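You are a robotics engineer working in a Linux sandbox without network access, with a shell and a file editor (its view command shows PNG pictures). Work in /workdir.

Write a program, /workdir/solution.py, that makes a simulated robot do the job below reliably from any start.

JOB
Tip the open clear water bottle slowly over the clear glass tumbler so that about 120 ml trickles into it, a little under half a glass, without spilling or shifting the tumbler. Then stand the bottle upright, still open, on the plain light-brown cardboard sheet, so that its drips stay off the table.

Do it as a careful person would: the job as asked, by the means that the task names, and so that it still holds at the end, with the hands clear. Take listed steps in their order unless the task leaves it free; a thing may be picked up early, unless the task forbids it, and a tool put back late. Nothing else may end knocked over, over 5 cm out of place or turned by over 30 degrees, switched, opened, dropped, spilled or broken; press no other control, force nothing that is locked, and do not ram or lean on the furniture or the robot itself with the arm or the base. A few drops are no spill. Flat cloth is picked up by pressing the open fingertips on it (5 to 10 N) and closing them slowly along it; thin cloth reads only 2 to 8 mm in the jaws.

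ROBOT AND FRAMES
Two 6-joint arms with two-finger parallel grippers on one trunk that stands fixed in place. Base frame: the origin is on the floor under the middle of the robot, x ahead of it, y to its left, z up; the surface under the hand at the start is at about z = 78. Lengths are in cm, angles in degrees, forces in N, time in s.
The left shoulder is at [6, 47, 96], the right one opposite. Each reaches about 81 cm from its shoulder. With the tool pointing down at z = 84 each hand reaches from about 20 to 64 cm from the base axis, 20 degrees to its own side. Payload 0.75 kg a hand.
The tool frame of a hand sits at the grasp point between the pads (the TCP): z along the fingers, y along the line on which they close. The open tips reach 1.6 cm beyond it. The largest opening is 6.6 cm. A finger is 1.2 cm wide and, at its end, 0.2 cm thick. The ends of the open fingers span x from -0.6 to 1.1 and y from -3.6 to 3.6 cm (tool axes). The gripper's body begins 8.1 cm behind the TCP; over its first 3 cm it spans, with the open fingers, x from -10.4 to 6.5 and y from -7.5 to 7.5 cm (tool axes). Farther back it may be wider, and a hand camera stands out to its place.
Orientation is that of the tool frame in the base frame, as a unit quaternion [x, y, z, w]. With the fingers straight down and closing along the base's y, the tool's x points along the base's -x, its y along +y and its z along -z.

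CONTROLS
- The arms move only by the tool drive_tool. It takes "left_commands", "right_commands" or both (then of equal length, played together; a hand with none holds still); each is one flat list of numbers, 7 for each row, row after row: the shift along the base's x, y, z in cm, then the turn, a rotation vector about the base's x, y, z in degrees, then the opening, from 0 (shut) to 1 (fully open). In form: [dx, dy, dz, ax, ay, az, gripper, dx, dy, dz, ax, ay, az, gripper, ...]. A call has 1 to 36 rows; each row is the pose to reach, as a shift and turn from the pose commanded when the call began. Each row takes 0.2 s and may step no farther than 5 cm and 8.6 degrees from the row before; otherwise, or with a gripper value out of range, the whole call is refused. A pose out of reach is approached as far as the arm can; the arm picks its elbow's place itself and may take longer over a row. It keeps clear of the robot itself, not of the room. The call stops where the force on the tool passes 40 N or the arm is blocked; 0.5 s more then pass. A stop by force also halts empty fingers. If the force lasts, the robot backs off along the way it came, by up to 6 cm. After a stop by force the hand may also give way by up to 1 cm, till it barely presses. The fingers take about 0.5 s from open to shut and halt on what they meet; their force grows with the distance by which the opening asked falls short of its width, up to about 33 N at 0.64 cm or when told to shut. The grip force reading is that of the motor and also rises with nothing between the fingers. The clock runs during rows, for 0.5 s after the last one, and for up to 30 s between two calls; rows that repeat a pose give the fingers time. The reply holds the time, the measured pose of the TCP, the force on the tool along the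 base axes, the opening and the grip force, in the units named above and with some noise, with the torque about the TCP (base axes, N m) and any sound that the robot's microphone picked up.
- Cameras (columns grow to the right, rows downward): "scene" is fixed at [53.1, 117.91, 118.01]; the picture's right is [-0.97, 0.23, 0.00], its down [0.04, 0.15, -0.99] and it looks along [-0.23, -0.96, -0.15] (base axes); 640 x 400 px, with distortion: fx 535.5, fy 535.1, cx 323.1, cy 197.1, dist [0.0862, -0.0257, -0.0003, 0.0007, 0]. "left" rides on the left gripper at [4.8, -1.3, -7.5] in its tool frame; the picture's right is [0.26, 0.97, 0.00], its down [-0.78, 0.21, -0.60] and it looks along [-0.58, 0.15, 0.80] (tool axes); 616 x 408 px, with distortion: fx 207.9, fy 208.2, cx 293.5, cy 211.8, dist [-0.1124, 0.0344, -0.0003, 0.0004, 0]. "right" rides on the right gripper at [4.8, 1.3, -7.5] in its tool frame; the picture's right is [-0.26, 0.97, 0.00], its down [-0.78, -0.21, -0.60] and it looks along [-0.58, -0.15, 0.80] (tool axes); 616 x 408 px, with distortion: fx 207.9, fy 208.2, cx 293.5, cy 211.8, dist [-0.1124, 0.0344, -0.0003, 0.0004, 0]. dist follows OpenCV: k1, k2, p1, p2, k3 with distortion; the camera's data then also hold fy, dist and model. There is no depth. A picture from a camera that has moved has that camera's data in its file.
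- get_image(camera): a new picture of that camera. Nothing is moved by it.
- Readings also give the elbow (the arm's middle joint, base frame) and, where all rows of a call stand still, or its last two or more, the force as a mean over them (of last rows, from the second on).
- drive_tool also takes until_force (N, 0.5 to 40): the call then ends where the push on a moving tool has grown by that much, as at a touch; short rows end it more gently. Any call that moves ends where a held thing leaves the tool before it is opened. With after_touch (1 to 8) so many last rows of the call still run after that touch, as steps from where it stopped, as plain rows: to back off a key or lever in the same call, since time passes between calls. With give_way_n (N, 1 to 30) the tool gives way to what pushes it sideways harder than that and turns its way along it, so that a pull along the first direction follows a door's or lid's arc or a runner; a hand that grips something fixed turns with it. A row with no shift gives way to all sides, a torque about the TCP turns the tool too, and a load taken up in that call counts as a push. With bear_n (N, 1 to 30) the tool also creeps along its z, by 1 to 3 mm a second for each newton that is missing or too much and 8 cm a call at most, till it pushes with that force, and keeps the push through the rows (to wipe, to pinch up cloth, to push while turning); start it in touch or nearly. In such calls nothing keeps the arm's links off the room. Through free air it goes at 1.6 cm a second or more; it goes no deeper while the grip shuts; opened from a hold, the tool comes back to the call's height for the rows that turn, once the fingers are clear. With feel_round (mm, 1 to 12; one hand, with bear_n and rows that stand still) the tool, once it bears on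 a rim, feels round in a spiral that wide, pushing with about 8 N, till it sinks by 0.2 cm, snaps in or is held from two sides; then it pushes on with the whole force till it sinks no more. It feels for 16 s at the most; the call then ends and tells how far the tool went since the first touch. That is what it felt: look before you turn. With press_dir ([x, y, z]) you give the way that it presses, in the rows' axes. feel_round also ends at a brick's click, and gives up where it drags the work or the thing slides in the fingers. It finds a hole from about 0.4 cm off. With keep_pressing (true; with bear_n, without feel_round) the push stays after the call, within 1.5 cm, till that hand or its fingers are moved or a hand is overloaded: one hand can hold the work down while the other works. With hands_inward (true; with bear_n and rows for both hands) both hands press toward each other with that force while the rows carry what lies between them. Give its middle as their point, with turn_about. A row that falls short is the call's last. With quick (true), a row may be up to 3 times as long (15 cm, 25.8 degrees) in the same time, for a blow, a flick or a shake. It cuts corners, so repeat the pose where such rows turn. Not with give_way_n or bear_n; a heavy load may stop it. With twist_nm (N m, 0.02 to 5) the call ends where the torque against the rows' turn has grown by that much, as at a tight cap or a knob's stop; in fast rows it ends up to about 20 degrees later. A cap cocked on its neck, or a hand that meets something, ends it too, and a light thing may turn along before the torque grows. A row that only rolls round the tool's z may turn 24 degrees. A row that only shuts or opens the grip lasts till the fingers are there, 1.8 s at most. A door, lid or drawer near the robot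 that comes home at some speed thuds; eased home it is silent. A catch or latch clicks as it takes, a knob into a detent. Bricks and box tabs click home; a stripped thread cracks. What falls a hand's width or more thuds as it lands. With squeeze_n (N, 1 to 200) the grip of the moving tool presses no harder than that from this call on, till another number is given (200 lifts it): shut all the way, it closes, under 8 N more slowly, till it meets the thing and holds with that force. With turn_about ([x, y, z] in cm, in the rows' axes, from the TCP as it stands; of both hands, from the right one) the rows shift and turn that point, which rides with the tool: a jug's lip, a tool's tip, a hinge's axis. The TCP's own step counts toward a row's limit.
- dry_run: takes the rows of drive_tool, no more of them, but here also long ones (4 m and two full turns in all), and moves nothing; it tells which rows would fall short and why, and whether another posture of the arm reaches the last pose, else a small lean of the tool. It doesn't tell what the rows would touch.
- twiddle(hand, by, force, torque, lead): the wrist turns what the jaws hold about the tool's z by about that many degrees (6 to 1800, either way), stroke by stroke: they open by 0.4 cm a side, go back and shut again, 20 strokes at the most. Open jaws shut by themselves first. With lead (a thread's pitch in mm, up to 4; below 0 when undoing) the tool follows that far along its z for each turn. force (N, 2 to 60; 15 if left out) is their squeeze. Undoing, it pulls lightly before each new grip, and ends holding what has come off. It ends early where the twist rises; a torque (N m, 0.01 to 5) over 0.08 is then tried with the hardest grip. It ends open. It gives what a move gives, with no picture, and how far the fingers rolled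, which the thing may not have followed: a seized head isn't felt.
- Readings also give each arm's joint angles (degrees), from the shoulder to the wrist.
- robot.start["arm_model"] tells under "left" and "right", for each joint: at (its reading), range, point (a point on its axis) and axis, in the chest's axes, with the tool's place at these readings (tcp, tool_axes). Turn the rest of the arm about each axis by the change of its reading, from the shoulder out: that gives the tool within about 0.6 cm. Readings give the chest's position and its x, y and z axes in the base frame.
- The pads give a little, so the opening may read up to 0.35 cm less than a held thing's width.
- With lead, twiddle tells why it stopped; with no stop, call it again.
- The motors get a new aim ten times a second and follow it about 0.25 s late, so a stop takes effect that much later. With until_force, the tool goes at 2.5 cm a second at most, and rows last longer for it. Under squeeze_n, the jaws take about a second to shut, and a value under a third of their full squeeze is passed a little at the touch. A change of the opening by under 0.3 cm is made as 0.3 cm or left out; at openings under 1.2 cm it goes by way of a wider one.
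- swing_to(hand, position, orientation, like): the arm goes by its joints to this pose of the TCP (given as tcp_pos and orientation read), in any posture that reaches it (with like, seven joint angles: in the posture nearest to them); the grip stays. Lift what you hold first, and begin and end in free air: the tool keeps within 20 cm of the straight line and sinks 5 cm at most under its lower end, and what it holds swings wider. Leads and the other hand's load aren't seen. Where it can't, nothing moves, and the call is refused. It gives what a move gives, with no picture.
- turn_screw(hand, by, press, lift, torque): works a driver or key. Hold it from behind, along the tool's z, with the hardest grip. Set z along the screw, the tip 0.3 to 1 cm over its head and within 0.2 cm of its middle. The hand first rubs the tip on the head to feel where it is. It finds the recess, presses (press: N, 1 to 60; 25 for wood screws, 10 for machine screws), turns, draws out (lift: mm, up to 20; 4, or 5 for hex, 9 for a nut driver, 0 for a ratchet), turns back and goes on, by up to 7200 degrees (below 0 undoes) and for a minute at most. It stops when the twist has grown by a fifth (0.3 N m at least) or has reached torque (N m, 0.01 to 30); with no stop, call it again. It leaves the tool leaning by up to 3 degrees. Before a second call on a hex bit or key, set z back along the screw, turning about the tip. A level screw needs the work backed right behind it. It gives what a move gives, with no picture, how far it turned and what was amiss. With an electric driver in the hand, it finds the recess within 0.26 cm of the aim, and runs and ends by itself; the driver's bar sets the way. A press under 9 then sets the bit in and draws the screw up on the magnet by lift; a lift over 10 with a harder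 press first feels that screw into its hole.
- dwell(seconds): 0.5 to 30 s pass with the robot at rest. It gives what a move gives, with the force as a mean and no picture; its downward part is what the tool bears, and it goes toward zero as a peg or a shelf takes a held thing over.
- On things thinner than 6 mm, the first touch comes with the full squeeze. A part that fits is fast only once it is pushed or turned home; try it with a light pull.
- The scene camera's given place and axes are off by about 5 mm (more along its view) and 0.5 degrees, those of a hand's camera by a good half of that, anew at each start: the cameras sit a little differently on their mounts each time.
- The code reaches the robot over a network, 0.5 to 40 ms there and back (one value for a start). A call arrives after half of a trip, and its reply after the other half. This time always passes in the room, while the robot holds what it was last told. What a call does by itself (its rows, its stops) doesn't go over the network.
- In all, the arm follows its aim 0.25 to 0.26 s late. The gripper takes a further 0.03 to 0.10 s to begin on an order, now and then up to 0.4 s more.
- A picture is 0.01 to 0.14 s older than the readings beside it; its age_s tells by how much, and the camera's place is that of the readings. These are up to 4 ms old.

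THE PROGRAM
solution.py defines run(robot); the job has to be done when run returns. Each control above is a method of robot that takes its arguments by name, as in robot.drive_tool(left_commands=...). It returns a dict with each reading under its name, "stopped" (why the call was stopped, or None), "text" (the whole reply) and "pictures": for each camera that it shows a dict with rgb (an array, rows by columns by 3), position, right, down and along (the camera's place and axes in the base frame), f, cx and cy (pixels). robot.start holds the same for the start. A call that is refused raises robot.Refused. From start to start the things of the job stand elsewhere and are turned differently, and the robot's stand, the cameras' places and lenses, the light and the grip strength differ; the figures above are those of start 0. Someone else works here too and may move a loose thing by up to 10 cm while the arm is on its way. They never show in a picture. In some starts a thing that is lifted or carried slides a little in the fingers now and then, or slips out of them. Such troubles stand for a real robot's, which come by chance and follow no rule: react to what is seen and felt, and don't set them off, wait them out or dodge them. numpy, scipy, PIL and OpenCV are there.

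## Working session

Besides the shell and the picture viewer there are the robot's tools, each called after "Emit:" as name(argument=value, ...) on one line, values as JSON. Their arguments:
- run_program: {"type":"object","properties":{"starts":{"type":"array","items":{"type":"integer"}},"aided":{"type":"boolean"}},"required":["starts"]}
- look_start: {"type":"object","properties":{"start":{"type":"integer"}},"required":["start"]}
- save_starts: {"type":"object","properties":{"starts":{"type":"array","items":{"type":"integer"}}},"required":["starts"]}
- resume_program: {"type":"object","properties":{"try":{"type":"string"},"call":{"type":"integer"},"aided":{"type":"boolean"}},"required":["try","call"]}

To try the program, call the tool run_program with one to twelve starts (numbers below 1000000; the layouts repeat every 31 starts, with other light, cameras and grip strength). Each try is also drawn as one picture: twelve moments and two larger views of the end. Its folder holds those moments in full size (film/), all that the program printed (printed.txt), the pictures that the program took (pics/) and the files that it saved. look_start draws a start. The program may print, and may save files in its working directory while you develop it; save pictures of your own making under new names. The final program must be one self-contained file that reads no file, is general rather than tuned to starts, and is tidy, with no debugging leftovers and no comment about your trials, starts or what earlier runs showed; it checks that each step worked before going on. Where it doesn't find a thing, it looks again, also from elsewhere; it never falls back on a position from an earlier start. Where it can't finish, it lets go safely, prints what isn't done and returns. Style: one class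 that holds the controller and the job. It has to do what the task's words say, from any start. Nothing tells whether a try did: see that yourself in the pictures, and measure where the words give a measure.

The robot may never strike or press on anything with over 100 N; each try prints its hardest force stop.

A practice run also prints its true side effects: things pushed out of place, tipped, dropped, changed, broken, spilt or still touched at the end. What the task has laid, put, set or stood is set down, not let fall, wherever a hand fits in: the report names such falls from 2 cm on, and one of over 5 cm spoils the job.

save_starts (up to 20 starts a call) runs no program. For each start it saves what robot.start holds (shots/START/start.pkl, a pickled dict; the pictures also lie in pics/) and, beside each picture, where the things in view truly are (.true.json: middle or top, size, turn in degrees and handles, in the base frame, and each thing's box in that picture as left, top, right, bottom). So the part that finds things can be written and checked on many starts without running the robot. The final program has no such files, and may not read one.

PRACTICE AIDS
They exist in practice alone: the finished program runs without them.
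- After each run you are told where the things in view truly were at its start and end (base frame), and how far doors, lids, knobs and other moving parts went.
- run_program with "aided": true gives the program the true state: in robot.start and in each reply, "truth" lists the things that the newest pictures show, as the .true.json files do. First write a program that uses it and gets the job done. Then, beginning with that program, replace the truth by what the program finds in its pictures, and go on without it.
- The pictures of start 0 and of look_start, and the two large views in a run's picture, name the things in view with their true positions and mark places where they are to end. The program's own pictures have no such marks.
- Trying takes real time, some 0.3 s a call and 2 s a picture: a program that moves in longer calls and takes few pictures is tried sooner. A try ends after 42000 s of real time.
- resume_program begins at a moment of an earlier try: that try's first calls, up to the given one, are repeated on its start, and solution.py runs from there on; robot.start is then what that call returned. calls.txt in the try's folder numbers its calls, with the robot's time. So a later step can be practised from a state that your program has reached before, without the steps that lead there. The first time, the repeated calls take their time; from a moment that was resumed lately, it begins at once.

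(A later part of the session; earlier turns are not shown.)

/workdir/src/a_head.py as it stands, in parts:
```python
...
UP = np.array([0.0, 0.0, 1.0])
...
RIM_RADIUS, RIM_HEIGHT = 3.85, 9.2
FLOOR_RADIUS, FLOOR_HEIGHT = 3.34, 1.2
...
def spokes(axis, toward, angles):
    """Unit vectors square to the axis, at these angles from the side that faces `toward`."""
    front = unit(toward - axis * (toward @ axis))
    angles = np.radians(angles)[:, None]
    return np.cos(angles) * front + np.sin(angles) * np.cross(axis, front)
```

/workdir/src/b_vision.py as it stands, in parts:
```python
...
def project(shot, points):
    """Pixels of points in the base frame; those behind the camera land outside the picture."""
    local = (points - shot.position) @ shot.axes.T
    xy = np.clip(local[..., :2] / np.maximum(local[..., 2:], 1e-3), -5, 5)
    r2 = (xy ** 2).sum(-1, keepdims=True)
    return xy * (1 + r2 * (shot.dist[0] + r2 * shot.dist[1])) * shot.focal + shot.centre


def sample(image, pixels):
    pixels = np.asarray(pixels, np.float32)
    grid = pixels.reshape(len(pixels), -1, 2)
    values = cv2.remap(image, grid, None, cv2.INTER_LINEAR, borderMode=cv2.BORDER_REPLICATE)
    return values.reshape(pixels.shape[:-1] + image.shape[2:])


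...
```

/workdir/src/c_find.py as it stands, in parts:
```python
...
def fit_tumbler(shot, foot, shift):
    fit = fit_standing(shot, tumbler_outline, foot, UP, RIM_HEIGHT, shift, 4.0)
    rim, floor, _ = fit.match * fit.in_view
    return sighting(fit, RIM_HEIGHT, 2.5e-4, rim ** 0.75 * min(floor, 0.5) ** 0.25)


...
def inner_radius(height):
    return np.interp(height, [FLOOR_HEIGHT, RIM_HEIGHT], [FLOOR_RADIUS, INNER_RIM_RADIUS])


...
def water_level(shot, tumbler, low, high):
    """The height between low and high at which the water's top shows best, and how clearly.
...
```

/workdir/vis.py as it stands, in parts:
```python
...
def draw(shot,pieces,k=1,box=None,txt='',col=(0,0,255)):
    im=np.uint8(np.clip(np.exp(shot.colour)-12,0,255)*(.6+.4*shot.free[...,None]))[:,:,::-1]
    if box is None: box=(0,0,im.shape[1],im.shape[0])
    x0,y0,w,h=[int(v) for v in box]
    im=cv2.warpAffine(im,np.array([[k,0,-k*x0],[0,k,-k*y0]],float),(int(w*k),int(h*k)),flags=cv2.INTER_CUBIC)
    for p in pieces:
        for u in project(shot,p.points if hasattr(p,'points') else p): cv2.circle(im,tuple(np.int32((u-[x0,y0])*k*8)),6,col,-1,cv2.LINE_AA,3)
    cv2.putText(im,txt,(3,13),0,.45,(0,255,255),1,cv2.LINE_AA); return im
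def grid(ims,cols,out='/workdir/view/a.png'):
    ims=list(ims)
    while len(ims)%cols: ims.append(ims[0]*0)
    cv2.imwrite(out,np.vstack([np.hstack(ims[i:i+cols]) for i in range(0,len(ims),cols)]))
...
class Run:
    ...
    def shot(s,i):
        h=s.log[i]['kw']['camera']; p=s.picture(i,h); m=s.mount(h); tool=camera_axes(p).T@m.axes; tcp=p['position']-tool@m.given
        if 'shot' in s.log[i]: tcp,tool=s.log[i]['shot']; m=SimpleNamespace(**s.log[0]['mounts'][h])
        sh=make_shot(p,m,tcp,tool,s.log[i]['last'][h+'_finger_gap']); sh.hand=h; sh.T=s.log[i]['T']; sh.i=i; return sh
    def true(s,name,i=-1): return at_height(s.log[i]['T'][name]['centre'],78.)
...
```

```bash
cd /workdir && for d in runs/008*; do echo $d; cat $d/say.txt | cut -c1-230; done
```

```text
runs/008_start15
[8 7.1] survey  -> None None b[-0.29  0.65] t[-0.52  0.42] s[0.14 0.35]
[8 7.1] choose_hand  -> None right
[12 14.9] spot ['bottle'] -> False right b[-0.29  0.65] t[-0.52  0.42] s[0.14 0.35] at [42.21 -2.25]
[12 14.9] spot ['tumbler'] -> True right b[-0.09  0.66] t[-0.24  0.41] s[0.31 0.41] at [36.56 15.21]
[14 16.8] spot ['bottle'] -> False right b[-0.09  0.66] t[-0.24  0.41] s[0.31 0.41] at [42.41 -2.24]
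[14 16.8] spot ['tumbler'] -> True right b[-0.01  0.63] t[-0.14  0.38] s[0.36 0.39] at [36.66 15.18]
[16 18.8] spot ['bottle'] -> False right b[-0.01  0.63] t[-0.14  0.38] s[0.36 0.39] at [42.49 -2.27]
[16 18.8] spot ['tumbler'] -> True right b[0.02 0.62] t[-0.09  0.38] s[0.38 0.39] at [36.71 15.18]
[17 20.6] reach_for_bottle  -> 41.036408966263664 right
[28 28.3] close_in  -> ok right TRUE [42.5, -2.9, 88.6] 0
[29 29.9] set_fingers  -> None right
[30 29.9] measure_grip  -> True right gap 5.28 grip [ 0.07 -0.15 -0.9 ] [ 0.02  0.29 -0.08] mid [42.19 -2.09 88.72] tilt 0.7 TRUE [42.5, -2.9, 88.7] 0
[34 33.9] measure_grip  -> True right gap 5.24 grip [ 0.1  -0.16 -0.92] [ 0.16 -1.97 -0.77] mid [42.16 -2.26 90.46] tilt 2.1 TRUE [42.5, -3.0, 90.4] 1
[37 36.6] measure_grip  -> True right gap 5.24 grip [ 0.1  -0.12 -0.92] [ 0.01 -2.13 -0.04] mid [42.26 -1.87 94.71] tilt 1.2 TRUE [42.6, -2.7, 94.6] 1
[37 36.6] take_bottle  -> None right gap 5.24 grip [ 0.1  -0.12 -0.92] [ 0.01 -2.13 -0.04] mid [42.26 -1.87 94.71] tilt 1.2
[42 43.1] SHORT {'left': np.float64(16.9)} ['move', 'go_over']
[46 46.0] SHORT {'left': np.float64(16.7)} ['move', 'watch']
[49 48.6] measure_grip  -> True right gap 5.24 grip [ 0.1  -0.16 -0.92] [ 0.2  -2.   -0.95] mid [47.64 -6.5  95.24] tilt 1.1 TRUE [47.8, -7.4, 95.1] 1
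[53 51.6] measure_grip  -> True right gap 5.24 grip [ 0.1  -0.13 -0.91] [ 0.15 -2.08 -0.7 ] mid [ 53.06 -11.32  96.16] tilt 2.0 TRUE [53.2, -12.3, 96.0] 2
[57 54.5] measure_grip  -> True right gap 5.24 grip [ 0.11 -0.15 -0.92] [ 0.14 -2.07 -0.67] mid [ 58.63 -16.28  94.53] tilt 1.4 TRUE [58.7, -17.2, 94.4] 1
[61 57.6] measure_grip  -> True right gap 5.24 grip [ 0.13 -0.27 -1.  ] [ 0.29 -1.72 -1.37] mid [ 63.97 -21.02  94.63] tilt 1.7 TRUE [64.0, -21.9, 94.5] 1
[62 57.6] carry  -> True right gap 5.24 grip [ 0.13 -0.27 -1.  ] [ 0.29 -1.72 -1.37] mid [ 63.97 -21.02  94.63] tilt 1.7
[71 67.2] set_fingers  -> None right
[77 73.9] back_off  -> None right
[79 77.5] WEIGH 0 79
[88 82.9] close_in  -> ok right TRUE [62.6, -22.3, 90.4] 0
[89 84.5] set_fingers  -> None right
[90 84.5] measure_grip  -> True right gap 5.28 grip [ 0.1  -0.22 -0.76] [ 0.11 -0.34 -0.53] mid [ 62.65 -21.37  90.6 ] tilt 0.0 TRUE [62.6, -22.3, 90.5] 0
[94 88.4] measure_grip  -> True right gap 5.28 grip [ 0.15 -0.21 -0.79] [ 0.08 -2.48 -0.4 ] mid [ 62.73 -21.46  93.43] tilt 2.2 TRUE [62.7, -22.4, 93.3] 2
[97 92.4] spot ['tumbler'] -> True right b[1.46 1.59] t[-0.1   0.41] s[0.38 0.42] at [36.7  15.21]
[97 92.4] locate ['tumbler'] -> None right gap 5.28 grip [ 0.15 -0.21 -0.79] [ 0.08 -2.48 -0.4 ] mid [ 62.72 -21.45  93.62] tilt 2.5
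[100 95.1] measure_grip  -> True right gap 5.28 grip [ 0.15 -0.17 -0.8 ] [ 0.04 -2.59 -0.19] mid [ 60.1  -14.91  94.24] tilt 0.7 TRUE [60.2, -15.9, 94.1] 1
[101 95.1] spot ['tumbler'] -> True right b[ 3.95 -4.89] t[-0.11  0.43] s[0.38 0.45] at [36.69 15.23]
[104 98.1] measure_grip  -> True right gap 5.28 grip [ 0.15 -0.16 -0.79] [ 0.08 -2.57 -0.36] mid [56.86 -8.99 95.  ] tilt 0.2 TRUE [57.1, -10.0, 94.9] 1
[105 98.1] spot ['tumbler'] -> True right b[  7.03 -10.77] t[-0.13  0.46] s[0.37 0.48] at [36.67 15.26]
[108 101.2] measure_grip  -> True right gap 5.28 grip [ 0.14 -0.19 -0.79] [ 0.18 -2.66 -0.85] mid [53.9  -2.86 94.12] tilt 0.4 TRUE [54.2, -3.8, 94.0] 1
[109 101.2] spot ['tumbler'] -> True right b[  9.92 -16.96] t[-0.14  0.47] s[0.36 0.49] at [36.66 15.27]
[112 104.0] measure_grip  -> True right gap 5.28 grip [ 0.15 -0.17 -0.79] [ 0.08 -2.69 -0.37] mid [50.81  3.24 94.34] tilt 0.0 TRUE [51.2, 2.3, 94.3] 1
[113 104.0] spot ['tumbler'] -> True right b[ 12.91 -23.05] t[-0.15  0.47] s[0.36 0.5 ] at [36.65 15.27]
[116 106.8] measure_grip  -> True right gap 5.28 grip [ 0.14 -0.17 -0.79] [ 0.07 -2.74 -0.34] mid [47.62  9.28 94.51] tilt 0.0 TRUE [48.1, 8.4, 94.5] 1
[117 106.8] spot ['tumbler'] -> True right b[ 16.1  -29.24] t[-0.16  0.48] s[0.35 0.51] at [36.64 15.28]
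[117 106.8] carry  -> True right gap 5.28 grip [ 0.14 -0.17 -0.79] [ 0.07 -2.74 -0.34] mid [47.61  9.28 94.51] tilt 0.0
[121 111.8] spot ['tumbler'] -> True right b[ 16.35 -29.38] t[0.18 0.41] s[0.54 0.41] at [36.98 15.21]
[122 111.8] come_alongside  -> ok right gap 5.28 grip [ 0.14 -0.17 -0.79] [ 0.07 -2.74 -0.34] mid [47.76  9.26 94.48] tilt 0.0 match [0.45 0.51 0.55]
[129 121.1] measure_grip  -> True right gap 5.28 grip [ 0.16 -0.13 -0.8 ] [ 0.12 -2.56 -0.55] mid [47.33  9.87 90.85] tilt 60.4 TRUE [47.7, 9.0, 90.8] 59
[130 121.1] aim  -> True right gap 5.28 grip [ 0.16 -0.13 -0.8 ] [ 0.12 -2.56 -0.55] mid [47.33  9.87 90.85] tilt 60.4
[131 121.1]   tilt 60.4 (59) wet 0.000 level 1.20 False free [5.8  0.02] vol 0 rate 0.0 lip [2.13 0.01 8.23] off [0.27 0.12 0.32]
[133 122.4]   tilt 61.1 (60) wet -0.000 level 1.20 False free [6.7  0.02] vol 0 rate 0.0 lip [ 2.14 -0.04  8.07] off [0.27 0.04 0.3 ]
[135 123.2]   tilt 62.0 (61) wet -0.002 level 1.20 False free [6.15 0.02] vol 0 rate 0.0 lip [ 2.14 -0.03  7.93] off [ 0.48 -0.    0.34]
[137 124.0]   tilt 63.2 (62) wet 0.000 level 1.20 False free [6.75 0.02] vol 0 rate 0.0 lip [ 2.24 -0.04  7.73] off [ 0.58 -0.04  0.39]
[139 124.8]   tilt 64.0 (63) wet 0.002 level 1.20 False free [6.15 0.02] vol 0 rate 0.0 lip [ 2.13 -0.09  7.54] off [ 0.66 -0.13  0.33]
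[141 125.6]   tilt 64.8 (64) wet 0.001 level 1.20 False free [6.95 0.02] vol 0 rate 0.0 lip [ 2.24 -0.13  7.34] off [ 0.75 -0.16  0.3 ]
[143 126.5]   tilt 65.9 (65) wet 0.001 level 1.20 False free [6.95 0.02] vol 0 rate 0.0 lip [ 2.17 -0.15  7.18] off [ 0.93 -0.23  0.3 ]
[145 127.3]   tilt 66.7 (66) wet 0.000 level 1.20 False free [6.1  0.02] vol 0 rate 0.0 lip [ 2.15 -0.18  7.03] off [ 0.98 -0.26  0.29]
[147 128.1]   tilt 67.7 (67) wet 0.001 level 1.20 False free [6.95 0.02] vol 0 rate 0.0 lip [ 2.17 -0.22  6.83] off [ 0.99 -0.29  0.32]
[149 128.9]   tilt 68.5 (67) wet 0.002 level 1.20 False free [6.9  0.03] vol 0 rate 0.0 lip [ 2.03 -0.2   6.6 ] off [ 1.02 -0.29  0.22]
[151 129.7]   tilt 69.7 (68) wet 0.002 level 1.20 False free [7.   0.03] vol 0 rate 0.0 lip [ 2.15 -0.22  6.41] off [ 1.13 -0.31  0.29]
[153 130.5]   tilt 70.5 (69) wet 0.003 level 1.20 False free [6.9  0.03] vol 0 rate 0.0 lip [ 1.98 -0.2   6.29] off [ 1.14 -0.3   0.29]
[155 131.3]   tilt 71.6 (70) wet 0.002 level 1.20 False free [7.   0.03] vol 0 rate 0.0 lip [ 2.03 -0.25  5.99] off [ 1.18 -0.35  0.23]
[157 132.2]   tilt 72.3 (71) wet 0.003 level 1.20 False free [7.   0.03] vol 0 rate 0.0 lip [ 2.04 -0.29  5.88] off [ 1.18 -0.39  0.25]
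[159 133.0]   tilt 73.2 (72) wet 0.004 level 1.20 False free [6.9  0.03] vol 0 rate 0.0 lip [ 1.92 -0.32  5.68] off [ 1.2  -0.41  0.24]
[161 133.8]   tilt 74.4 (73) wet 0.003 level 1.20 False free [6.9  0.03] vol 0 rate 0.0 lip [ 2.15 -0.45  5.34] off [ 1.41 -0.51  0.16]
[165 139.2] trickle  -> False right gap 5.28 grip [ 0.16 -0.13 -0.8 ] [ 0.12 -2.56 -0.55] mid [47.4   9.96 90.76] tilt 59.8 level 1.20 vol 0
[168 143.1] STOP ['right'] stopped in row 3 (right hand): the force on the tool passed its limit at 40 N (the readings are from after the stop); the commanded pose is now the me
[170 145.4] SHORT {'right': np.float64(3.8)} ['move', 'right_bottle']
[172 148.3] STOP ['right'] stopped in row 4 (right hand): the force on the tool passed its limit at 40 N (the readings are from after the stop); the commanded pose is now the me
[175 151.5] measure_grip  -> True right gap 5.28 grip [ 0.16 -0.17 -0.8 ] [ 0.08 -2.89 -0.37] mid [48.24  9.49 94.18] tilt 0.0 TRUE [48.5, 8.7, 94.2] 1
[179 156.5] spot ['tumbler'] -> True right b[ 15.75 -29.67] t[0.18 0.42] s[0.54 0.42] at [36.98 15.22]
[179 156.5] locate ['tumbler'] -> None right gap 5.28 grip [ 0.16 -0.17 -0.8 ] [ 0.08 -2.89 -0.37] mid [48.27  9.49 94.47] tilt 0.0
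[180 156.5] measure_grip  -> True right gap 5.28 grip [ 0.15 -0.17 -0.8 ] [ 0.08 -2.99 -0.36] mid [48.27  9.49 94.47] tilt 0.0 TRUE [48.6, 8.8, 94.5] 1
[181 156.5] spot ['tumbler'] -> True right b[ 15.75 -29.67] t[0.18 0.42] s[0.54 0.42] at [36.98 15.22]
[181 156.5] carry  -> True right gap 5.28 grip [ 0.15 -0.17 -0.8 ] [ 0.08 -2.99 -0.36] mid [48.27  9.49 94.47] tilt 0.0
[185 161.6] spot ['tumbler'] -> True right b[ 15.8 -29.6] t[0.24 0.4 ] s[0.58 0.39] at [37.04 15.2 ]
[186 161.6] come_alongside  -> ok right gap 5.28 grip [ 0.15 -0.17 -0.8 ] [ 0.08 -2.99 -0.36] mid [48.33  9.46 94.72] tilt 0.0 match [0.47 0.49 0.56]
[193 171.6] measure_grip  -> True right gap 5.28 grip [ 0.17 -0.14 -0.81] [ 0.13 -2.87 -0.6 ] mid [47.21  9.84 90.99] tilt 60.6 TRUE [47.6, 9.0, 91.0] 59
[194 171.6] aim  -> True right gap 5.28 grip [ 0.17 -0.14 -0.81] [ 0.13 -2.87 -0.6 ] mid [47.21  9.84 90.99] tilt 60.6
[195 171.6]   tilt 60.6 (59) wet 0.000 level 1.20 False free [6.75 0.02] vol 0 rate 0.0 lip [ 1.88 -0.01  8.36] off [0.12 0.08 0.35]
[197 172.8]   tilt 61.5 (60) wet -0.002 level 1.20 False free [6.75 0.02] vol 0 rate 0.0 lip [ 1.74 -0.03  8.11] off [0.14 0.04 0.33]
[199 173.6]   tilt 62.2 (61) wet -0.000 level 1.20 False free [5.85 0.02] vol 0 rate 0.0 lip [ 1.73 -0.02  7.92] off [0.18 0.08 0.35]
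[201 174.4]   tilt 63.4 (62) wet 0.000 level 1.20 False free [6.05 0.02] vol 0 rate 0.0 lip [ 1.63 -0.02  7.69] off [0.27 0.02 0.38]
[203 175.3]   tilt 64.3 (63) wet -0.002 level 1.20 False free [6.85 0.02] vol 0 rate 0.0 lip [ 1.8  -0.17  7.41] off [ 0.51 -0.11  0.31]
[205 176.1]   tilt 65.1 (64) wet -0.001 level 1.20 False free [7.1  0.02] vol 0 rate 0.0 lip [ 2.08 -0.31  7.19] off [ 0.77 -0.25  0.3 ]
[207 176.9]   tilt 66.0 (65) wet 0.000 level 1.20 False free [6.85 0.02] vol 0 rate 0.0 lip [ 2.04 -0.38  6.98] off [ 0.92 -0.32  0.25]
[209 177.9]   tilt 67.5 (66) wet 0.000 level 1.20 False free [6.7  0.02] vol 0 rate 0.0 lip [ 2.   -0.41  6.63] off [ 1.02 -0.36  0.27]
[211 178.7]   tilt 68.0 (67) wet 0.001 level 1.20 False free [6.9  0.02] vol 0 rate 0.0 lip [ 1.98 -0.42  6.49] off [ 1.01 -0.36  0.27]
[213 179.6]   tilt 69.0 (68) wet 0.000 level 1.20 False free [7.1  0.02] vol 0 rate 0.0 lip [ 1.87 -0.45  6.31] off [ 1.   -0.4   0.33]
[215 180.4]   tilt 69.8 (69) wet -0.000 level 1.20 False free [7.05 0.02] vol 0 rate 0.0 lip [ 2.05 -0.55  5.92] off [ 1.21 -0.48  0.17]
[217 181.2]   tilt 70.8 (70) wet 0.000 level 1.20 False free [6.75 0.02] vol 0 rate 0.0 lip [ 1.98 -0.55  5.75] off [ 1.29 -0.47  0.2 ]
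[219 182.0]   tilt 72.0 (71) wet -0.001 level 1.20 False free [7.15 0.02] vol 0 rate 0.0 lip [ 2.11 -0.66  5.49] off [ 1.43 -0.56  0.2 ]
[223 187.4] trickle  -> False right gap 5.28 grip [ 0.17 -0.14 -0.81] [ 0.13 -2.87 -0.6 ] mid [47.16  9.75 90.35] tilt 59.9 level 1.20 vol 0
[230 195.5] measure_grip  -> True right gap 5.28 grip [ 0.16 -0.16 -0.8 ] [ 0.1  -3.28 -0.46] mid [47.84  9.46 95.22] tilt 1.1 TRUE [48.1, 8.8, 95.2] 2
[234 200.7] spot ['tumbler'] -> True right b[ 16.39 -29.6 ] t[0.24 0.4 ] s[0.58 0.4 ] at [37.04 15.2 ]
[234 200.7] locate ['tumbler'] -> None right gap 5.28 grip [ 0.16 -0.16 -0.8 ] [ 0.1  -3.28 -0.46] mid [47.74  9.41 95.25] tilt 1.3
[236 202.1] measure_grip  -> True right gap 5.28 grip [ 0.15 -0.15 -0.79] [ 0.07 -3.44 -0.34] mid [47.52  8.32 94.52] tilt 0.0 TRUE [47.8, 7.6, 94.5] 1
[237 202.1] spot ['tumbler'] -> True right b[ 16.59 -28.49] t[0.23 0.41] s[0.58 0.4 ] at [37.03 15.21]
[237 202.1] carry  -> True right gap 5.28 grip [ 0.15 -0.15 -0.79] [ 0.07 -3.44 -0.34] mid [47.51  8.32 94.52] tilt 0.0
[241 207.8] spot ['tumbler'] -> True right b[ 16.69 -28.47] t[0.22 0.44] s[0.6  0.44] at [37.02 15.24]
[242 207.8] come_alongside  -> ok right gap 5.28 grip [ 0.15 -0.15 -0.79] [ 0.07 -3.44 -0.34] mid [47.51  8.29 94.69] tilt 0.0 match [0.54 0.51 0.52]
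[248 216.8] measure_grip  -> True right gap 5.28 grip [ 0.16 -0.18 -0.8 ] [ 0.2  -3.37 -0.95] mid [46.67  8.8  90.93] tilt 60.9 TRUE [47.0, 8.0, 90.9] 59
[251 218.3] measure_grip  -> True right gap 5.28 grip [ 0.18 -0.13 -0.8 ] [ 0.11 -3.15 -0.5 ] mid [45.97  9.55 90.71] tilt 59.7 TRUE [46.3, 8.8, 90.7] 58
[254 219.6] measure_grip  -> True right gap 5.28 grip [ 0.16 -0.24 -0.81] [ 0.07 -3.49 -0.31] mid [45.53  9.88 90.89] tilt 59.4 TRUE [45.8, 9.1, 90.8] 59
[260 224.1] measure_grip  -> True right gap 5.28 grip [ 0.17 -0.13 -0.8 ] [ 0.14 -3.31 -0.65] mid [44.94  9.8  91.05] tilt 60.3 TRUE [45.3, 9.0, 91.1] 59
[261 224.1] aim  -> True right gap 5.28 grip [ 0.17 -0.13 -0.8 ] [ 0.14 -3.31 -0.65] mid [44.94  9.8  91.05] tilt 60.3
[262 224.1]   tilt 60.3 (59) wet 0.000 level 1.20 False free [7.   0.03] vol 0 rate 0.0 lip [ 2.45 -0.18  8.13] off [ 2.41 -0.65  0.01]
[264 225.3]   tilt 61.0 (60) wet 0.001 level 1.20 False free [6.95 0.03] vol 0 rate 0.0 lip [ 2.57 -0.19  8.09] off [ 2.56 -0.67  0.  ]
[266 226.3]   tilt 62.1 (61) wet 0.001 level 1.20 False free [6.95 0.03] vol 0 rate 0.0 lip [ 2.58 -0.19  7.84] off [ 2.7  -0.69 -0.05]
[268 227.1]   tilt 62.8 (62) wet 0.001 level 1.20 False free [6.5  0.03] vol 0 rate 0.0 lip [ 2.55 -0.15  7.77] off [ 2.72 -0.66 -0.03]
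[270 228.0]   tilt 63.8 (62) wet 0.002 level 1.20 False free [6.5  0.03] vol 0 rate 0.0 lip [ 2.55 -0.18  7.69] off [ 2.8  -0.69 -0.06]
[272 228.8]   tilt 64.7 (63) wet 0.002 level 1.20 False free [7.   0.03] vol 0 rate 0.0 lip [ 2.58 -0.18  7.52] off [ 2.81 -0.67 -0.06]
[274 229.7]   tilt 65.7 (64) wet 0.003 level 1.20 False free [7.   0.03] vol 0 rate 0.0 lip [ 2.48 -0.22  7.44] off [ 2.88 -0.76 -0.04]
[276 230.7]   tilt 66.7 (65) wet 0.004 level 1.20 False free [7.   0.03] vol 0 rate 0.0 lip [ 2.42 -0.17  7.25] off [ 2.86 -0.7  -0.05]
[278 231.5]   tilt 67.6 (66) wet 0.003 level 1.20 False free [6.55 0.03] vol 0 rate 0.0 lip [ 2.35 -0.15  7.18] off [ 2.83 -0.69 -0.07]
[280 232.4]   tilt 68.4 (67) wet 0.002 level 1.20 False free [6.55 0.02] vol 0 rate 0.0 lip [ 2.34 -0.2   7.1 ] off [ 2.85 -0.74 -0.01]
[282 233.2]   tilt 69.4 (68) wet 0.002 level 1.20 False free [6.55 0.03] vol 0 rate 0.0 lip [ 2.15 -0.18  7.02] off [ 2.88 -0.7   0.01]
[284 234.1]   tilt 70.6 (69) wet 0.003 level 1.20 False free [7.   0.02] vol 0 rate 0.0 lip [ 2.23 -0.21  6.76] off [ 2.88 -0.7   0.02]
[286 234.9]   tilt 71.2 (70) wet 0.002 level 1.20 False free [6.55 0.03] vol 0 rate 0.0 lip [ 2.06 -0.22  6.74] off [ 2.85 -0.74 -0.03]
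[288 235.7]   tilt 72.3 (71) wet 0.002 level 1.20 False free [6.55 0.02] vol 0 rate 0.0 lip [ 2.13 -0.22  6.48] off [ 2.88 -0.7  -0.03]
[290 236.5]   tilt 72.9 (72) wet 0.002 level 1.20 False free [6.55 0.03] vol 0 rate 0.0 lip [ 2.02 -0.25  6.41] off [ 2.87 -0.7  -0.02]
[292 237.4]   tilt 74.0 (73) wet 0.002 level 1.20 False free [6.55 0.03] vol 0 rate 0.0 lip [ 1.98 -0.26  6.19] off [ 2.99 -0.72 -0.06]
[294 238.3]   tilt 75.2 (74) wet 0.002 level 1.20 False free [6.55 0.02] vol 0 rate 0.0 lip [ 1.98 -0.24  5.91] off [ 2.96 -0.7  -0.12]
[296 239.1]   tilt 75.8 (74) wet 0.002 level 1.20 False free [6.55 0.03] vol 0 rate 0.0 lip [ 1.86 -0.26  5.94] off [ 2.95 -0.69 -0.04]
[298 240.0]   tilt 76.8 (75) wet 0.002 level 1.20 False free [6.55 0.03] vol 0 rate 0.0 lip [ 1.84 -0.35  5.65] off [ 2.94 -0.74 -0.08]
[300 241.0]   tilt 77.9 (76) wet 0.002 level 1.20 False free [6.55 0.02] vol 0 rate 0.0 lip [ 1.84 -0.38  5.42] off [ 3.   -0.74 -0.15]
[302 241.8]   tilt 78.3 (77) wet 0.003 level 1.20 False free [6.55 0.03] vol 0 rate 0.0 lip [ 1.78 -0.39  5.4 ] off [ 2.98 -0.71 -0.11]
[304 242.6]   tilt 79.5 (78) wet 0.097 level 1.20 False free [5.8  0.04] vol 0 rate 0.0 lip [ 1.73 -0.42  5.23] off [ 3.05 -0.74 -0.16]
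[306 243.4]   tilt 79.6 (78) wet 0.112 level 1.20 False free [5.4  0.05] vol 0 rate 0.0 lip [ 1.74 -0.42  5.23] off [ 3.05 -0.74 -0.16]
[308 244.1]   tilt 80.4 (79) wet 0.153 level 1.20 False free [6.2  0.05] vol 0 rate 0.0 lip [ 1.75 -0.48  5.06] off [ 3.05 -0.74 -0.16]
[310 244.9]   tilt 80.6 (79) wet 0.174 level 1.20 False free [6.2  0.07] vol 0 rate 0.0 lip [ 1.71 -0.5   5.05] off [ 3.05 -0.78 -0.16]
[312 245.7]   tilt 81.4 (80) wet 0.196 level 1.20 False free [6.2  0.05] vol 0 rate 0.0 lip [ 1.73 -0.51  4.88] off [ 3.06 -0.75 -0.17]
[314 246.4]   tilt 81.6 (80) wet 0.210 level 1.20 False free [2.45 0.09] vol 0 rate 0.0 lip [ 1.65 -0.48  4.86] off [ 3.   -0.73 -0.17]
[316 247.3]   tilt 82.4 (81) wet 0.210 level 2.10 True free [2.1  0.12] vol 32 rate 13.3 lip [ 1.63 -0.63  4.67] off [ 3.04 -0.78 -0.23]
[318 248.1]   tilt 82.4 (81) wet 0.216 level 2.25 True free [2.25 0.11] vol 37 rate 15.6 lip [ 1.67 -0.58  4.69] off [ 3.06 -0.76 -0.21]
[320 248.9]   tilt 82.4 (81) wet 0.236 level 2.55 True free [2.55 0.1 ] vol 48 rate 19.3 lip [ 1.7  -0.61  4.71] off [ 3.07 -0.76 -0.21]
[322 249.7]   tilt 82.4 (81) wet 0.226 level 2.45 True free [2.45 0.14] vol 45 rate 5.3 lip [ 1.68 -0.62  4.75] off [ 3.05 -0.77 -0.19]
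[324 250.4]   tilt 82.4 (81) wet 0.232 level 2.50 True free [2.5  0.13] vol 46 rate 3.9 lip [ 1.65 -0.57  4.78] off [ 3.02 -0.71 -0.18]
[326 251.2]   tilt 82.6 (81) wet 0.239 level 2.70 True free [2.7  0.09] vol 54 rate 2.4 lip [ 1.62 -0.59  4.77] off [ 3.02 -0.73 -0.18]
[328 252.0]   tilt 83.6 (82) wet 0.242 level 2.90 True free [2.9  0.12] vol 61 rate 7.1 lip [ 1.54 -0.66  4.59] off [ 2.92 -0.75 -0.15]
[330 252.8]   tilt 83.6 (82) wet 0.235 level 2.90 True free [2.9  0.18] vol 61 rate 6.1 lip [ 1.53 -0.68  4.57] off [ 2.91 -0.76 -0.19]
[332 253.6]   tilt 83.6 (82) wet 0.232 level 3.25 True free [3.25 0.15] vol 74 rate 8.4 lip [ 1.5  -0.6   4.62] off [ 2.89 -0.68 -0.14]
[334 254.3]   tilt 83.7 (82) wet 0.231 level 3.15 True free [3.15 0.15] vol 70 rate 4.0 lip [ 1.44 -0.67  4.64] off [ 2.87 -0.73 -0.15]
[336 255.1]   tilt 84.5 (83) wet 0.235 level 3.45 True free [3.45 0.1 ] vol 81 rate 8.8 lip [ 1.34 -0.67  4.48] off [ 2.78 -0.71 -0.16]
[338 255.9]   tilt 84.5 (83) wet 0.229 level 3.55 True free [3.55 0.11] vol 85 rate 4.8 lip [ 1.33 -0.68  4.49] off [ 2.77 -0.71 -0.17]
[340 256.6]   tilt 84.7 (83) wet 0.237 level 3.50 True free [3.5  0.12] vol 83 rate 5.6 lip [ 1.35 -0.68  4.49] off [ 2.79 -0.72 -0.16]
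[342 257.4]   tilt 84.9 (83) wet 0.230 level 3.75 True free [3.75 0.11] vol 92 rate 4.9 lip [ 1.33 -0.69  4.45] off [ 2.82 -0.7  -0.2 ]
[344 258.2]   tilt 85.1 (84) wet 0.222 level 3.75 True free [3.75 0.19] vol 92 rate 3.3 lip [ 1.31 -0.7   4.47] off [ 2.82 -0.75 -0.16]
[346 258.9]   tilt 85.5 (84) wet 0.231 level 4.00 True free [4.   0.14] vol 102 rate 8.2 lip [ 1.42 -0.79  4.32] off [ 2.85 -0.73 -0.21]
[348 259.7]   tilt 85.6 (84) wet 0.239 level 4.00 False free [4.3  0.09] vol 102 rate 4.1 lip [ 1.43 -0.82  4.34] off [ 2.9  -0.75 -0.2 ]
[350 260.5]   tilt 85.8 (84) wet 0.221 level 4.20 True free [4.2  0.11] vol 109 rate 7.4 lip [ 1.4  -0.79  4.38] off [ 2.87 -0.71 -0.15]
[352 261.3]   tilt 86.0 (85) wet 0.233 level 4.20 False free [5.05 0.08] vol 109 rate 3.2 lip [ 1.42 -0.81  4.34] off [ 2.89 -0.7  -0.19]
[354 262.1]   tilt 86.5 (85) wet 0.228 level 4.20 False free [4.85 0.06] vol 109 rate 3.2 lip [ 1.59 -0.93  4.18] off [ 2.89 -0.77 -0.21]
[356 262.8]   tilt 86.8 (85) wet 0.224 level 4.20 False free [5.2  0.08] vol 109 rate 0.0 lip [ 1.57 -0.92  4.16] off [ 2.89 -0.77 -0.21]
[358 263.6]   tilt 87.7 (86) wet 0.227 level 4.20 False free [5.15 0.08] vol 109 rate 0.0 lip [ 1.43 -0.95  4.07] off [ 2.88 -0.77 -0.16]
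[360 264.4]   tilt 88.2 (87) wet 0.233 level 5.00 True free [5.   0.11] vol 140 rate 13.3 lip [ 1.45 -0.96  3.98] off [ 2.9  -0.77 -0.17]
[364 269.9] trickle  -> True right gap 5.28 grip [ 0.17 -0.13 -0.8 ] [ 0.14 -3.31 -0.65] mid [45.18  9.82 92.66] tilt 61.1 level 5.15 vol 146
[371 277.9] measure_grip  -> True right gap 5.24 grip [ 0.16 -0.21 -0.8 ] [ 0.19 -3.75 -0.91] mid [45.89  9.38 95.06] tilt 0.0 TRUE [46.1, 8.8, 95.1] 2
[371 277.9] pour  -> None right gap 5.24 grip [ 0.16 -0.21 -0.8 ] [ 0.19 -3.75 -0.91] mid [45.89  9.38 95.06] tilt 0.0
[377 285.5] SHORT {'left': np.float64(13.3)} ['move', 'go_over']
[381 288.4] SHORT {'left': np.float64(13.2)} ['move', 'watch']
[384 291.0] measure_grip  -> True right gap 5.24 grip [ 0.16 -0.21 -0.79] [ 0.19 -3.94 -0.88] mid [49.67  3.32 95.19] tilt 0.0 TRUE [49.8, 2.6, 95.1] 1
[388 293.9] measure_grip  -> True right gap 5.24 grip [ 0.15 -0.21 -0.8 ] [ 0.22 -4.04 -1.03] mid [53.24 -2.86 95.11] tilt 0.0 TRUE [53.3, -3.6, 95.0] 1
[392 296.8] measure_grip  -> True right gap 5.24 grip [ 0.16 -0.22 -0.8 ] [ 0.13 -4.08 -0.59] mid [56.65 -8.82 94.91] tilt 0.0 TRUE [56.7, -9.6, 94.8] 2
[396 299.8] measure_grip  -> True right gap 5.24 grip [ 0.16 -0.22 -0.8 ] [ 0.15 -4.08 -0.71] mid [ 60.26 -14.83  94.84] tilt 0.0 TRUE [60.2, -15.7, 94.7] 1
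[400 302.7] measure_grip  -> True right gap 5.24 grip [ 0.16 -0.22 -0.79] [ 0.16 -4.01 -0.77] mid [ 63.96 -21.15  95.56] tilt 0.0 TRUE [63.8, -22.0, 95.4] 2
[401 302.7] carry  -> True right gap 5.24 grip [ 0.16 -0.22 -0.79] [ 0.16 -4.01 -0.77] mid [ 63.96 -21.15  95.56] tilt 0.0
[411 313.4] set_fingers  -> None right
[417 320.2] back_off  -> None right
[419 323.7] WEIGH 120.0 419
[430 330.3] close_in  -> ok right TRUE [63.3, -22.0, 90.4] 0
[431 331.9] set_fingers  -> None right
[432 331.9] measure_grip  -> True right gap 5.36 grip [ 0.09 -0.32 -0.78] [ 0.28  0.68 -1.33] mid [ 63.36 -21.22  90.58] tilt 1.1 TRUE [63.3, -21.9, 90.4] 0
[436 335.6] measure_grip  -> True right gap 5.36 grip [ 0.1  -0.29 -0.79] [ 0.32 -1.43 -1.52] mid [ 63.52 -21.34  93.36] tilt 1.9 TRUE [63.5, -22.1, 93.3] 2
[439 338.8] spot ['sheet'] -> True right b[0.66 1.24] t[0.22 0.45] s[0.59 0.43] at [ 34.89 -23.17]
[439 338.8] locate ['sheet'] -> None right gap 5.36 grip [ 0.1  -0.29 -0.79] [ 0.32 -1.43 -1.52] mid [ 63.52 -21.39  93.47] tilt 2.2
[442 341.7] measure_grip  -> True right gap 5.36 grip [ 0.09 -0.27 -0.78] [ 0.35 -1.35 -1.64] mid [ 57.1  -21.33  94.05] tilt 0.0 TRUE [57.0, -22.1, 93.9] 2
[443 341.7] spot ['sheet'] -> True right b[7.15 1.24] t[0.21 0.46] s[0.6  0.42] at [ 34.9  -23.18]
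[446 344.7] measure_grip  -> True right gap 5.36 grip [ 0.11 -0.28 -0.8 ] [ 0.29 -1.27 -1.38] mid [ 50.33 -21.52  94.32] tilt 0.2 TRUE [50.3, -22.2, 94.3] 2
[447 344.7] spot ['sheet'] -> True right b[13.84  1.44] t[0.2  0.46] s[0.6  0.41] at [ 34.9  -23.19]
[450 347.8] measure_grip  -> True right gap 5.36 grip [ 0.11 -0.3  -0.81] [ 0.26 -1.28 -1.21] mid [ 43.52 -21.53  94.55] tilt 0.0 TRUE [43.5, -22.2, 94.5] 1
[451 347.8] spot ['sheet'] -> True right b[20.64  1.34] t[0.19 0.47] s[0.6  0.41] at [ 34.9  -23.19]
[454 350.9] measure_grip  -> True right gap 5.36 grip [ 0.1  -0.28 -0.79] [ 0.33 -1.33 -1.54] mid [ 36.83 -21.6   94.77] tilt 0.0 TRUE [36.8, -22.2, 94.7] 1
[455 350.9] spot ['sheet'] -> True right b[27.34  1.36] t[0.19 0.48] s[0.6  0.42] at [ 34.9  -23.18]
[455 350.9] carry  -> True right gap 5.36 grip [ 0.1  -0.28 -0.79] [ 0.33 -1.33 -1.54] mid [ 36.83 -21.59  94.77] tilt 0.0
[465 361.7] set_fingers  -> None right
[471 368.5] back_off  -> None right
[471 368.5] set_down  -> None right
[471 368.5] stand_bottle  -> None right TRUE [36.8, -22.4, 88.9] 0
[472 368.5] spot ['sheet'] -> True right b[0.33 1.08] t[0.19 0.48] s[0.6  0.42] at [ 34.9  -23.18]
[474 369.7] spot ['bottle'] -> True right b[0.51 0.31] t[0.19 0.48] s[0.58 0.44] at [ 37.31 -22.09]
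[474 369.7] locate ['bottle'] -> None right
[474 369.7] stands_on_sheet  -> True right
[477 376.1] withdraw  -> None right
runs/008_start4
[7 6.2] survey  -> None None b[0.   0.36] t[0.   0.25] s[0.29 0.54]
[7 6.2] choose_hand  -> None left
[11 15.0] spot ['bottle'] -> True left b[-0.15  0.28] t[-0.14  0.11] s[-0.03  0.46] at [30.85  2.58]
[11 15.0] spot ['tumbler'] -> False left b[-0.15  0.28] t[-0.14  0.11] s[-0.03  0.46] at [52.86  9.21]
[13 17.3] spot ['bottle'] -> True left b[-0.18  0.3 ] t[-0.16  0.11] s[-0.08  0.48] at [30.82  2.6 ]
[13 17.3] spot ['tumbler'] -> False left b[-0.18  0.3 ] t[-0.16  0.11] s[-0.08  0.48] at [52.84  9.21]
[15 19.7] spot ['bottle'] -> True left b[-0.2  0.3] t[-0.18  0.1 ] s[-0.13  0.47] at [30.8  2.6]
[15 19.7] spot ['tumbler'] -> False left b[-0.2  0.3] t[-0.18  0.1 ] s[-0.13  0.47] at [52.82  9.2 ]
[16 21.7] reach_for_bottle  -> -90.55607176971887 left
[27 29.5] close_in  -> ok left TRUE [31.0, 2.3, 88.6] 0
[28 31.6] set_fingers  -> None left
[29 31.6] measure_grip  -> True left gap 5.34 grip [ 0.68  0.15 -0.97] [ 0.05  8.11 -0.22] mid [30.46  1.99 87.86] tilt 8.7 TRUE [31.0, 2.3, 88.7] 0
[32 34.2] measure_grip  -> True left gap 5.31 grip [ 1.7   0.18 -0.67] [-0.01  8.98  0.03] mid [30.43  3.36 88.86] tilt 0.0 TRUE [31.0, 3.8, 89.5] 8
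[36 38.0] measure_grip  -> True left gap 5.31 grip [ 1.69  0.17 -0.66] [-0.11  8.92  0.53] mid [30.43  3.52 94.  ] tilt 0.0 TRUE [30.9, 4.0, 94.7] 9
[36 38.0] take_bottle  -> None left gap 5.31 grip [ 1.69  0.17 -0.66] [-0.11  8.92  0.53] mid [30.43  3.52 94.  ] tilt 0.0
[42 46.0] measure_grip  -> True left gap 5.3 grip [ 2.11  0.4  -0.67] [ 0.02  3.57 -0.1 ] mid [36.4  -0.46 93.75] tilt 5.2 TRUE [36.7, 0.0, 94.2] 10
[46 49.0] measure_grip  -> True left gap 5.3 grip [ 2.1   0.39 -0.66] [-0.02  3.34  0.1 ] mid [41.9  -4.57 94.25] tilt 0.0 TRUE [42.1, -4.1, 94.7] 5
[50 51.8] measure_grip  -> True left gap 5.3 grip [ 2.09  0.39 -0.65] [-0.01  3.13  0.04] mid [47.29 -8.71 94.11] tilt 0.0 TRUE [47.5, -8.3, 94.6] 4
[54 54.6] measure_grip  -> True left gap 5.3 grip [ 2.11  0.39 -0.65] [ 0.03  3.45 -0.13] mid [ 52.94 -12.83  94.42] tilt 0.0 TRUE [53.1, -12.5, 94.8] 4
[60 59.2] SHORT {'left': np.float64(4.0)} ['move', 'carry']
[61 59.2] measure_grip  -> True left gap 5.3 grip [ 2.09  0.4  -0.66] [-0.03  3.15  0.15] mid [ 55.2  -14.58  94.35] tilt 0.0 TRUE [55.3, -14.3, 94.7] 4
[66 62.5] SHORT {'left': np.float64(11.0)} ['move', 'carry']
[67 62.5] measure_grip  -> True left gap 5.3 grip [ 2.1   0.39 -0.66] [ 0.01  3.35 -0.07] mid [ 55.26 -14.56  94.24] tilt 0.0 TRUE [55.4, -14.3, 94.5] 4
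[68 62.5] carry  -> True left gap 5.3 grip [ 2.1   0.39 -0.66] [ 0.01  3.35 -0.07] mid [ 55.26 -14.56  94.24] tilt 0.0
[72 66.0] SHORT {'left': np.float64(11.1)} ['move', 'weigh']
```

```bash
cd /workdir && cat > t21.py <<'E'
from vis import *
r=Run('008_start15')
ims=[]
sh=r.shot(338); print(sh.position)
im=draw(sh,[],1)
for i in (300,312,322,334,346,354,358,364):
    sh=r.shot(i); c=project(sh,r.true('tumbler')+7*UP)
    ims.append(draw(sh,[],2.0,(c[0]-70,c[1]-100,140,170),str(i)))
grid(ims,4)
E
python3 t21.py
```

```text
[17.06 17.25 96.75]
```

View /workdir/view/a.png

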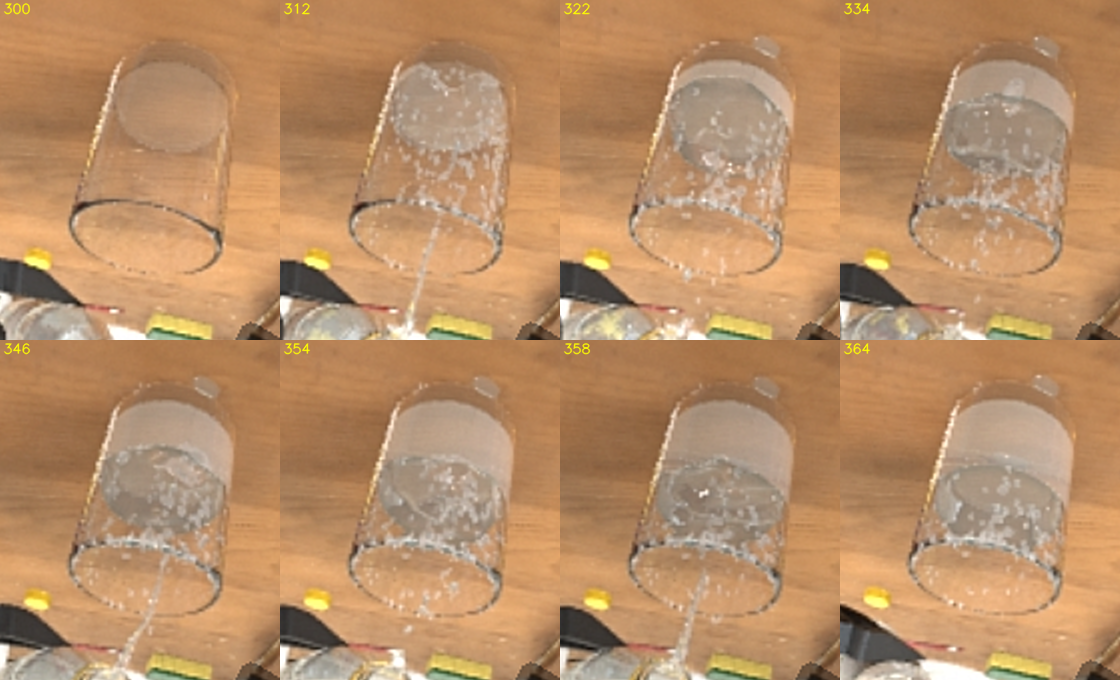

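```bash
cd /workdir && ls runs/008_start15 && cat > t22.py <<'E'
from vis import *
def level3(shot,tumbler,low=1.5,high=7.0):
    heights=np.arange(FLOOR_HEIGHT+0.15,RIM_HEIGHT-0.7,0.05)[:,None]
    front=spokes(tumbler.axis,shot.position-tumbler.foot,np.linspace(-45,45,31))
    wall=heights[...,None]*tumbler.axis+inner_radius(heights)[...,None]*front
    colours=sample(shot.colour,project(shot,tumbler.foot+wall)).reshape(-1,3)
    ray=tumbler.foot+wall-shot.position; down=ray@tumbler.axis; flat=ray-down[...,None]*tumbler.axis
    near=(heights+0*down).ravel()
    far=(heights-2*(wall*flat).sum(-1)/(flat**2).sum(-1)*down).ravel()
    colours=colours-colours.mean(0)
    W=np.array([[1,1,1],[-3,0,3],[-2,4,-2]])/3
    c=colours@W.T
    levels=np.arange(low,high,0.05); sc=[]
    for L in levels:
        cls=[near<L,(near>=L)&(far<L),far>=L]
        sc.append(sum((c[k].sum(0)**2).sum()/max(k.sum(),1) for k in cls)/(c**2).sum())
    sc=np.array(sc); return levels[sc.argmax()],sc.max()
if __name__=='__main__':
  for name,key in (('007_start14','measure_water'),('008_start15','trickle')):
    r=Run(name)
    ids=[i for i,c in r.pics if r.log[i].get('where') and key in r.log[i]['where']]
    if name[2]=='8': ids=[i for i in ids if i>296]
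    else: ids=ids[14:]
    sh0=r.shot(ids[0]); fit=fit_tumbler(sh0,r.true('tumbler'),1.5)
    print(name)
    print(' | '.join('%d %.2f(%.2f) %.2f(%.2f)'%(i,*water_level(r.shot(i),fit,1.5,7),*level3(r.shot(i),fit)) for i in ids))
E
python3 t22.py
```

```text
calls.txt
film
film.png
log.pkl
pics
printed.txt
say.txt
solution.py
007_start14
88 5.45(0.03) 1.50(0.31) | 90 5.60(0.02) 1.50(0.30) | 92 5.55(0.02) 1.50(0.29) | 94 5.50(0.03) 1.50(0.30) | 96 5.40(0.03) 1.50(0.14) | 98 2.60(0.03) 5.75(0.25) | 100 6.15(0.05) 1.50(0.23) | 102 5.80(0.08) 1.50(0.40) | 104 1.60(0.12) 1.50(0.55) | 106 1.60(0.16) 1.50(0.59) | 108 1.85(0.13) 1.70(0.59) | 110 2.05(0.14) 1.80(0.55) | 112 2.20(0.19) 1.95(0.56) | 114 2.35(0.22) 2.25(0.58) | 116 2.55(0.20) 2.60(0.58) | 118 2.75(0.17) 2.70(0.54) | 120 3.00(0.14) 2.90(0.55) | 122 3.05(0.17) 3.05(0.56) | 124 3.20(0.22) 3.10(0.57) | 126 3.30(0.17) 3.30(0.46) | 128 3.60(0.15) 3.55(0.49) | 131 3.65(0.17) 3.60(0.49)
008_start15
298 6.50(0.03) 1.55(0.36) | 300 6.55(0.02) 1.55(0.35) | 302 6.50(0.03) 1.55(0.33) | 304 5.75(0.04) 1.50(0.36) | 306 5.35(0.05) 1.50(0.25) | 308 6.15(0.05) 1.50(0.29) | 310 6.15(0.07) 1.50(0.40) | 312 6.20(0.05) 1.50(0.45) | 314 2.40(0.09) 1.70(0.46) | 316 2.00(0.13) 2.00(0.46) | 318 2.20(0.11) 2.00(0.49) | 320 2.55(0.10) 2.10(0.39) | 322 2.40(0.14) 2.35(0.40) | 324 2.45(0.13) 2.45(0.40) | 326 2.70(0.09) 2.40(0.38) | 328 2.85(0.12) 2.75(0.45) | 330 2.90(0.18) 2.80(0.43) | 332 3.20(0.15) 2.95(0.42) | 334 3.15(0.14) 2.95(0.44) | 336 3.40(0.10) 3.25(0.34) | 338 3.50(0.11) 3.50(0.35) | 340 3.45(0.12) 3.25(0.32) | 342 3.75(0.11) 3.70(0.31) | 344 3.75(0.19) 3.60(0.39) | 346 3.95(0.14) 3.80(0.35) | 348 4.30(0.09) 4.05(0.32) | 350 4.15(0.11) 4.05(0.35) | 352 5.00(0.08) 4.15(0.31) | 354 4.65(0.06) 4.20(0.26) | 356 5.20(0.08) 4.50(0.19) |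 358 5.10(0.08) 4.60(0.30) | 360 4.95(0.11) 4.85(0.32) | 364 5.10(0.17) 4.95(0.33)
```

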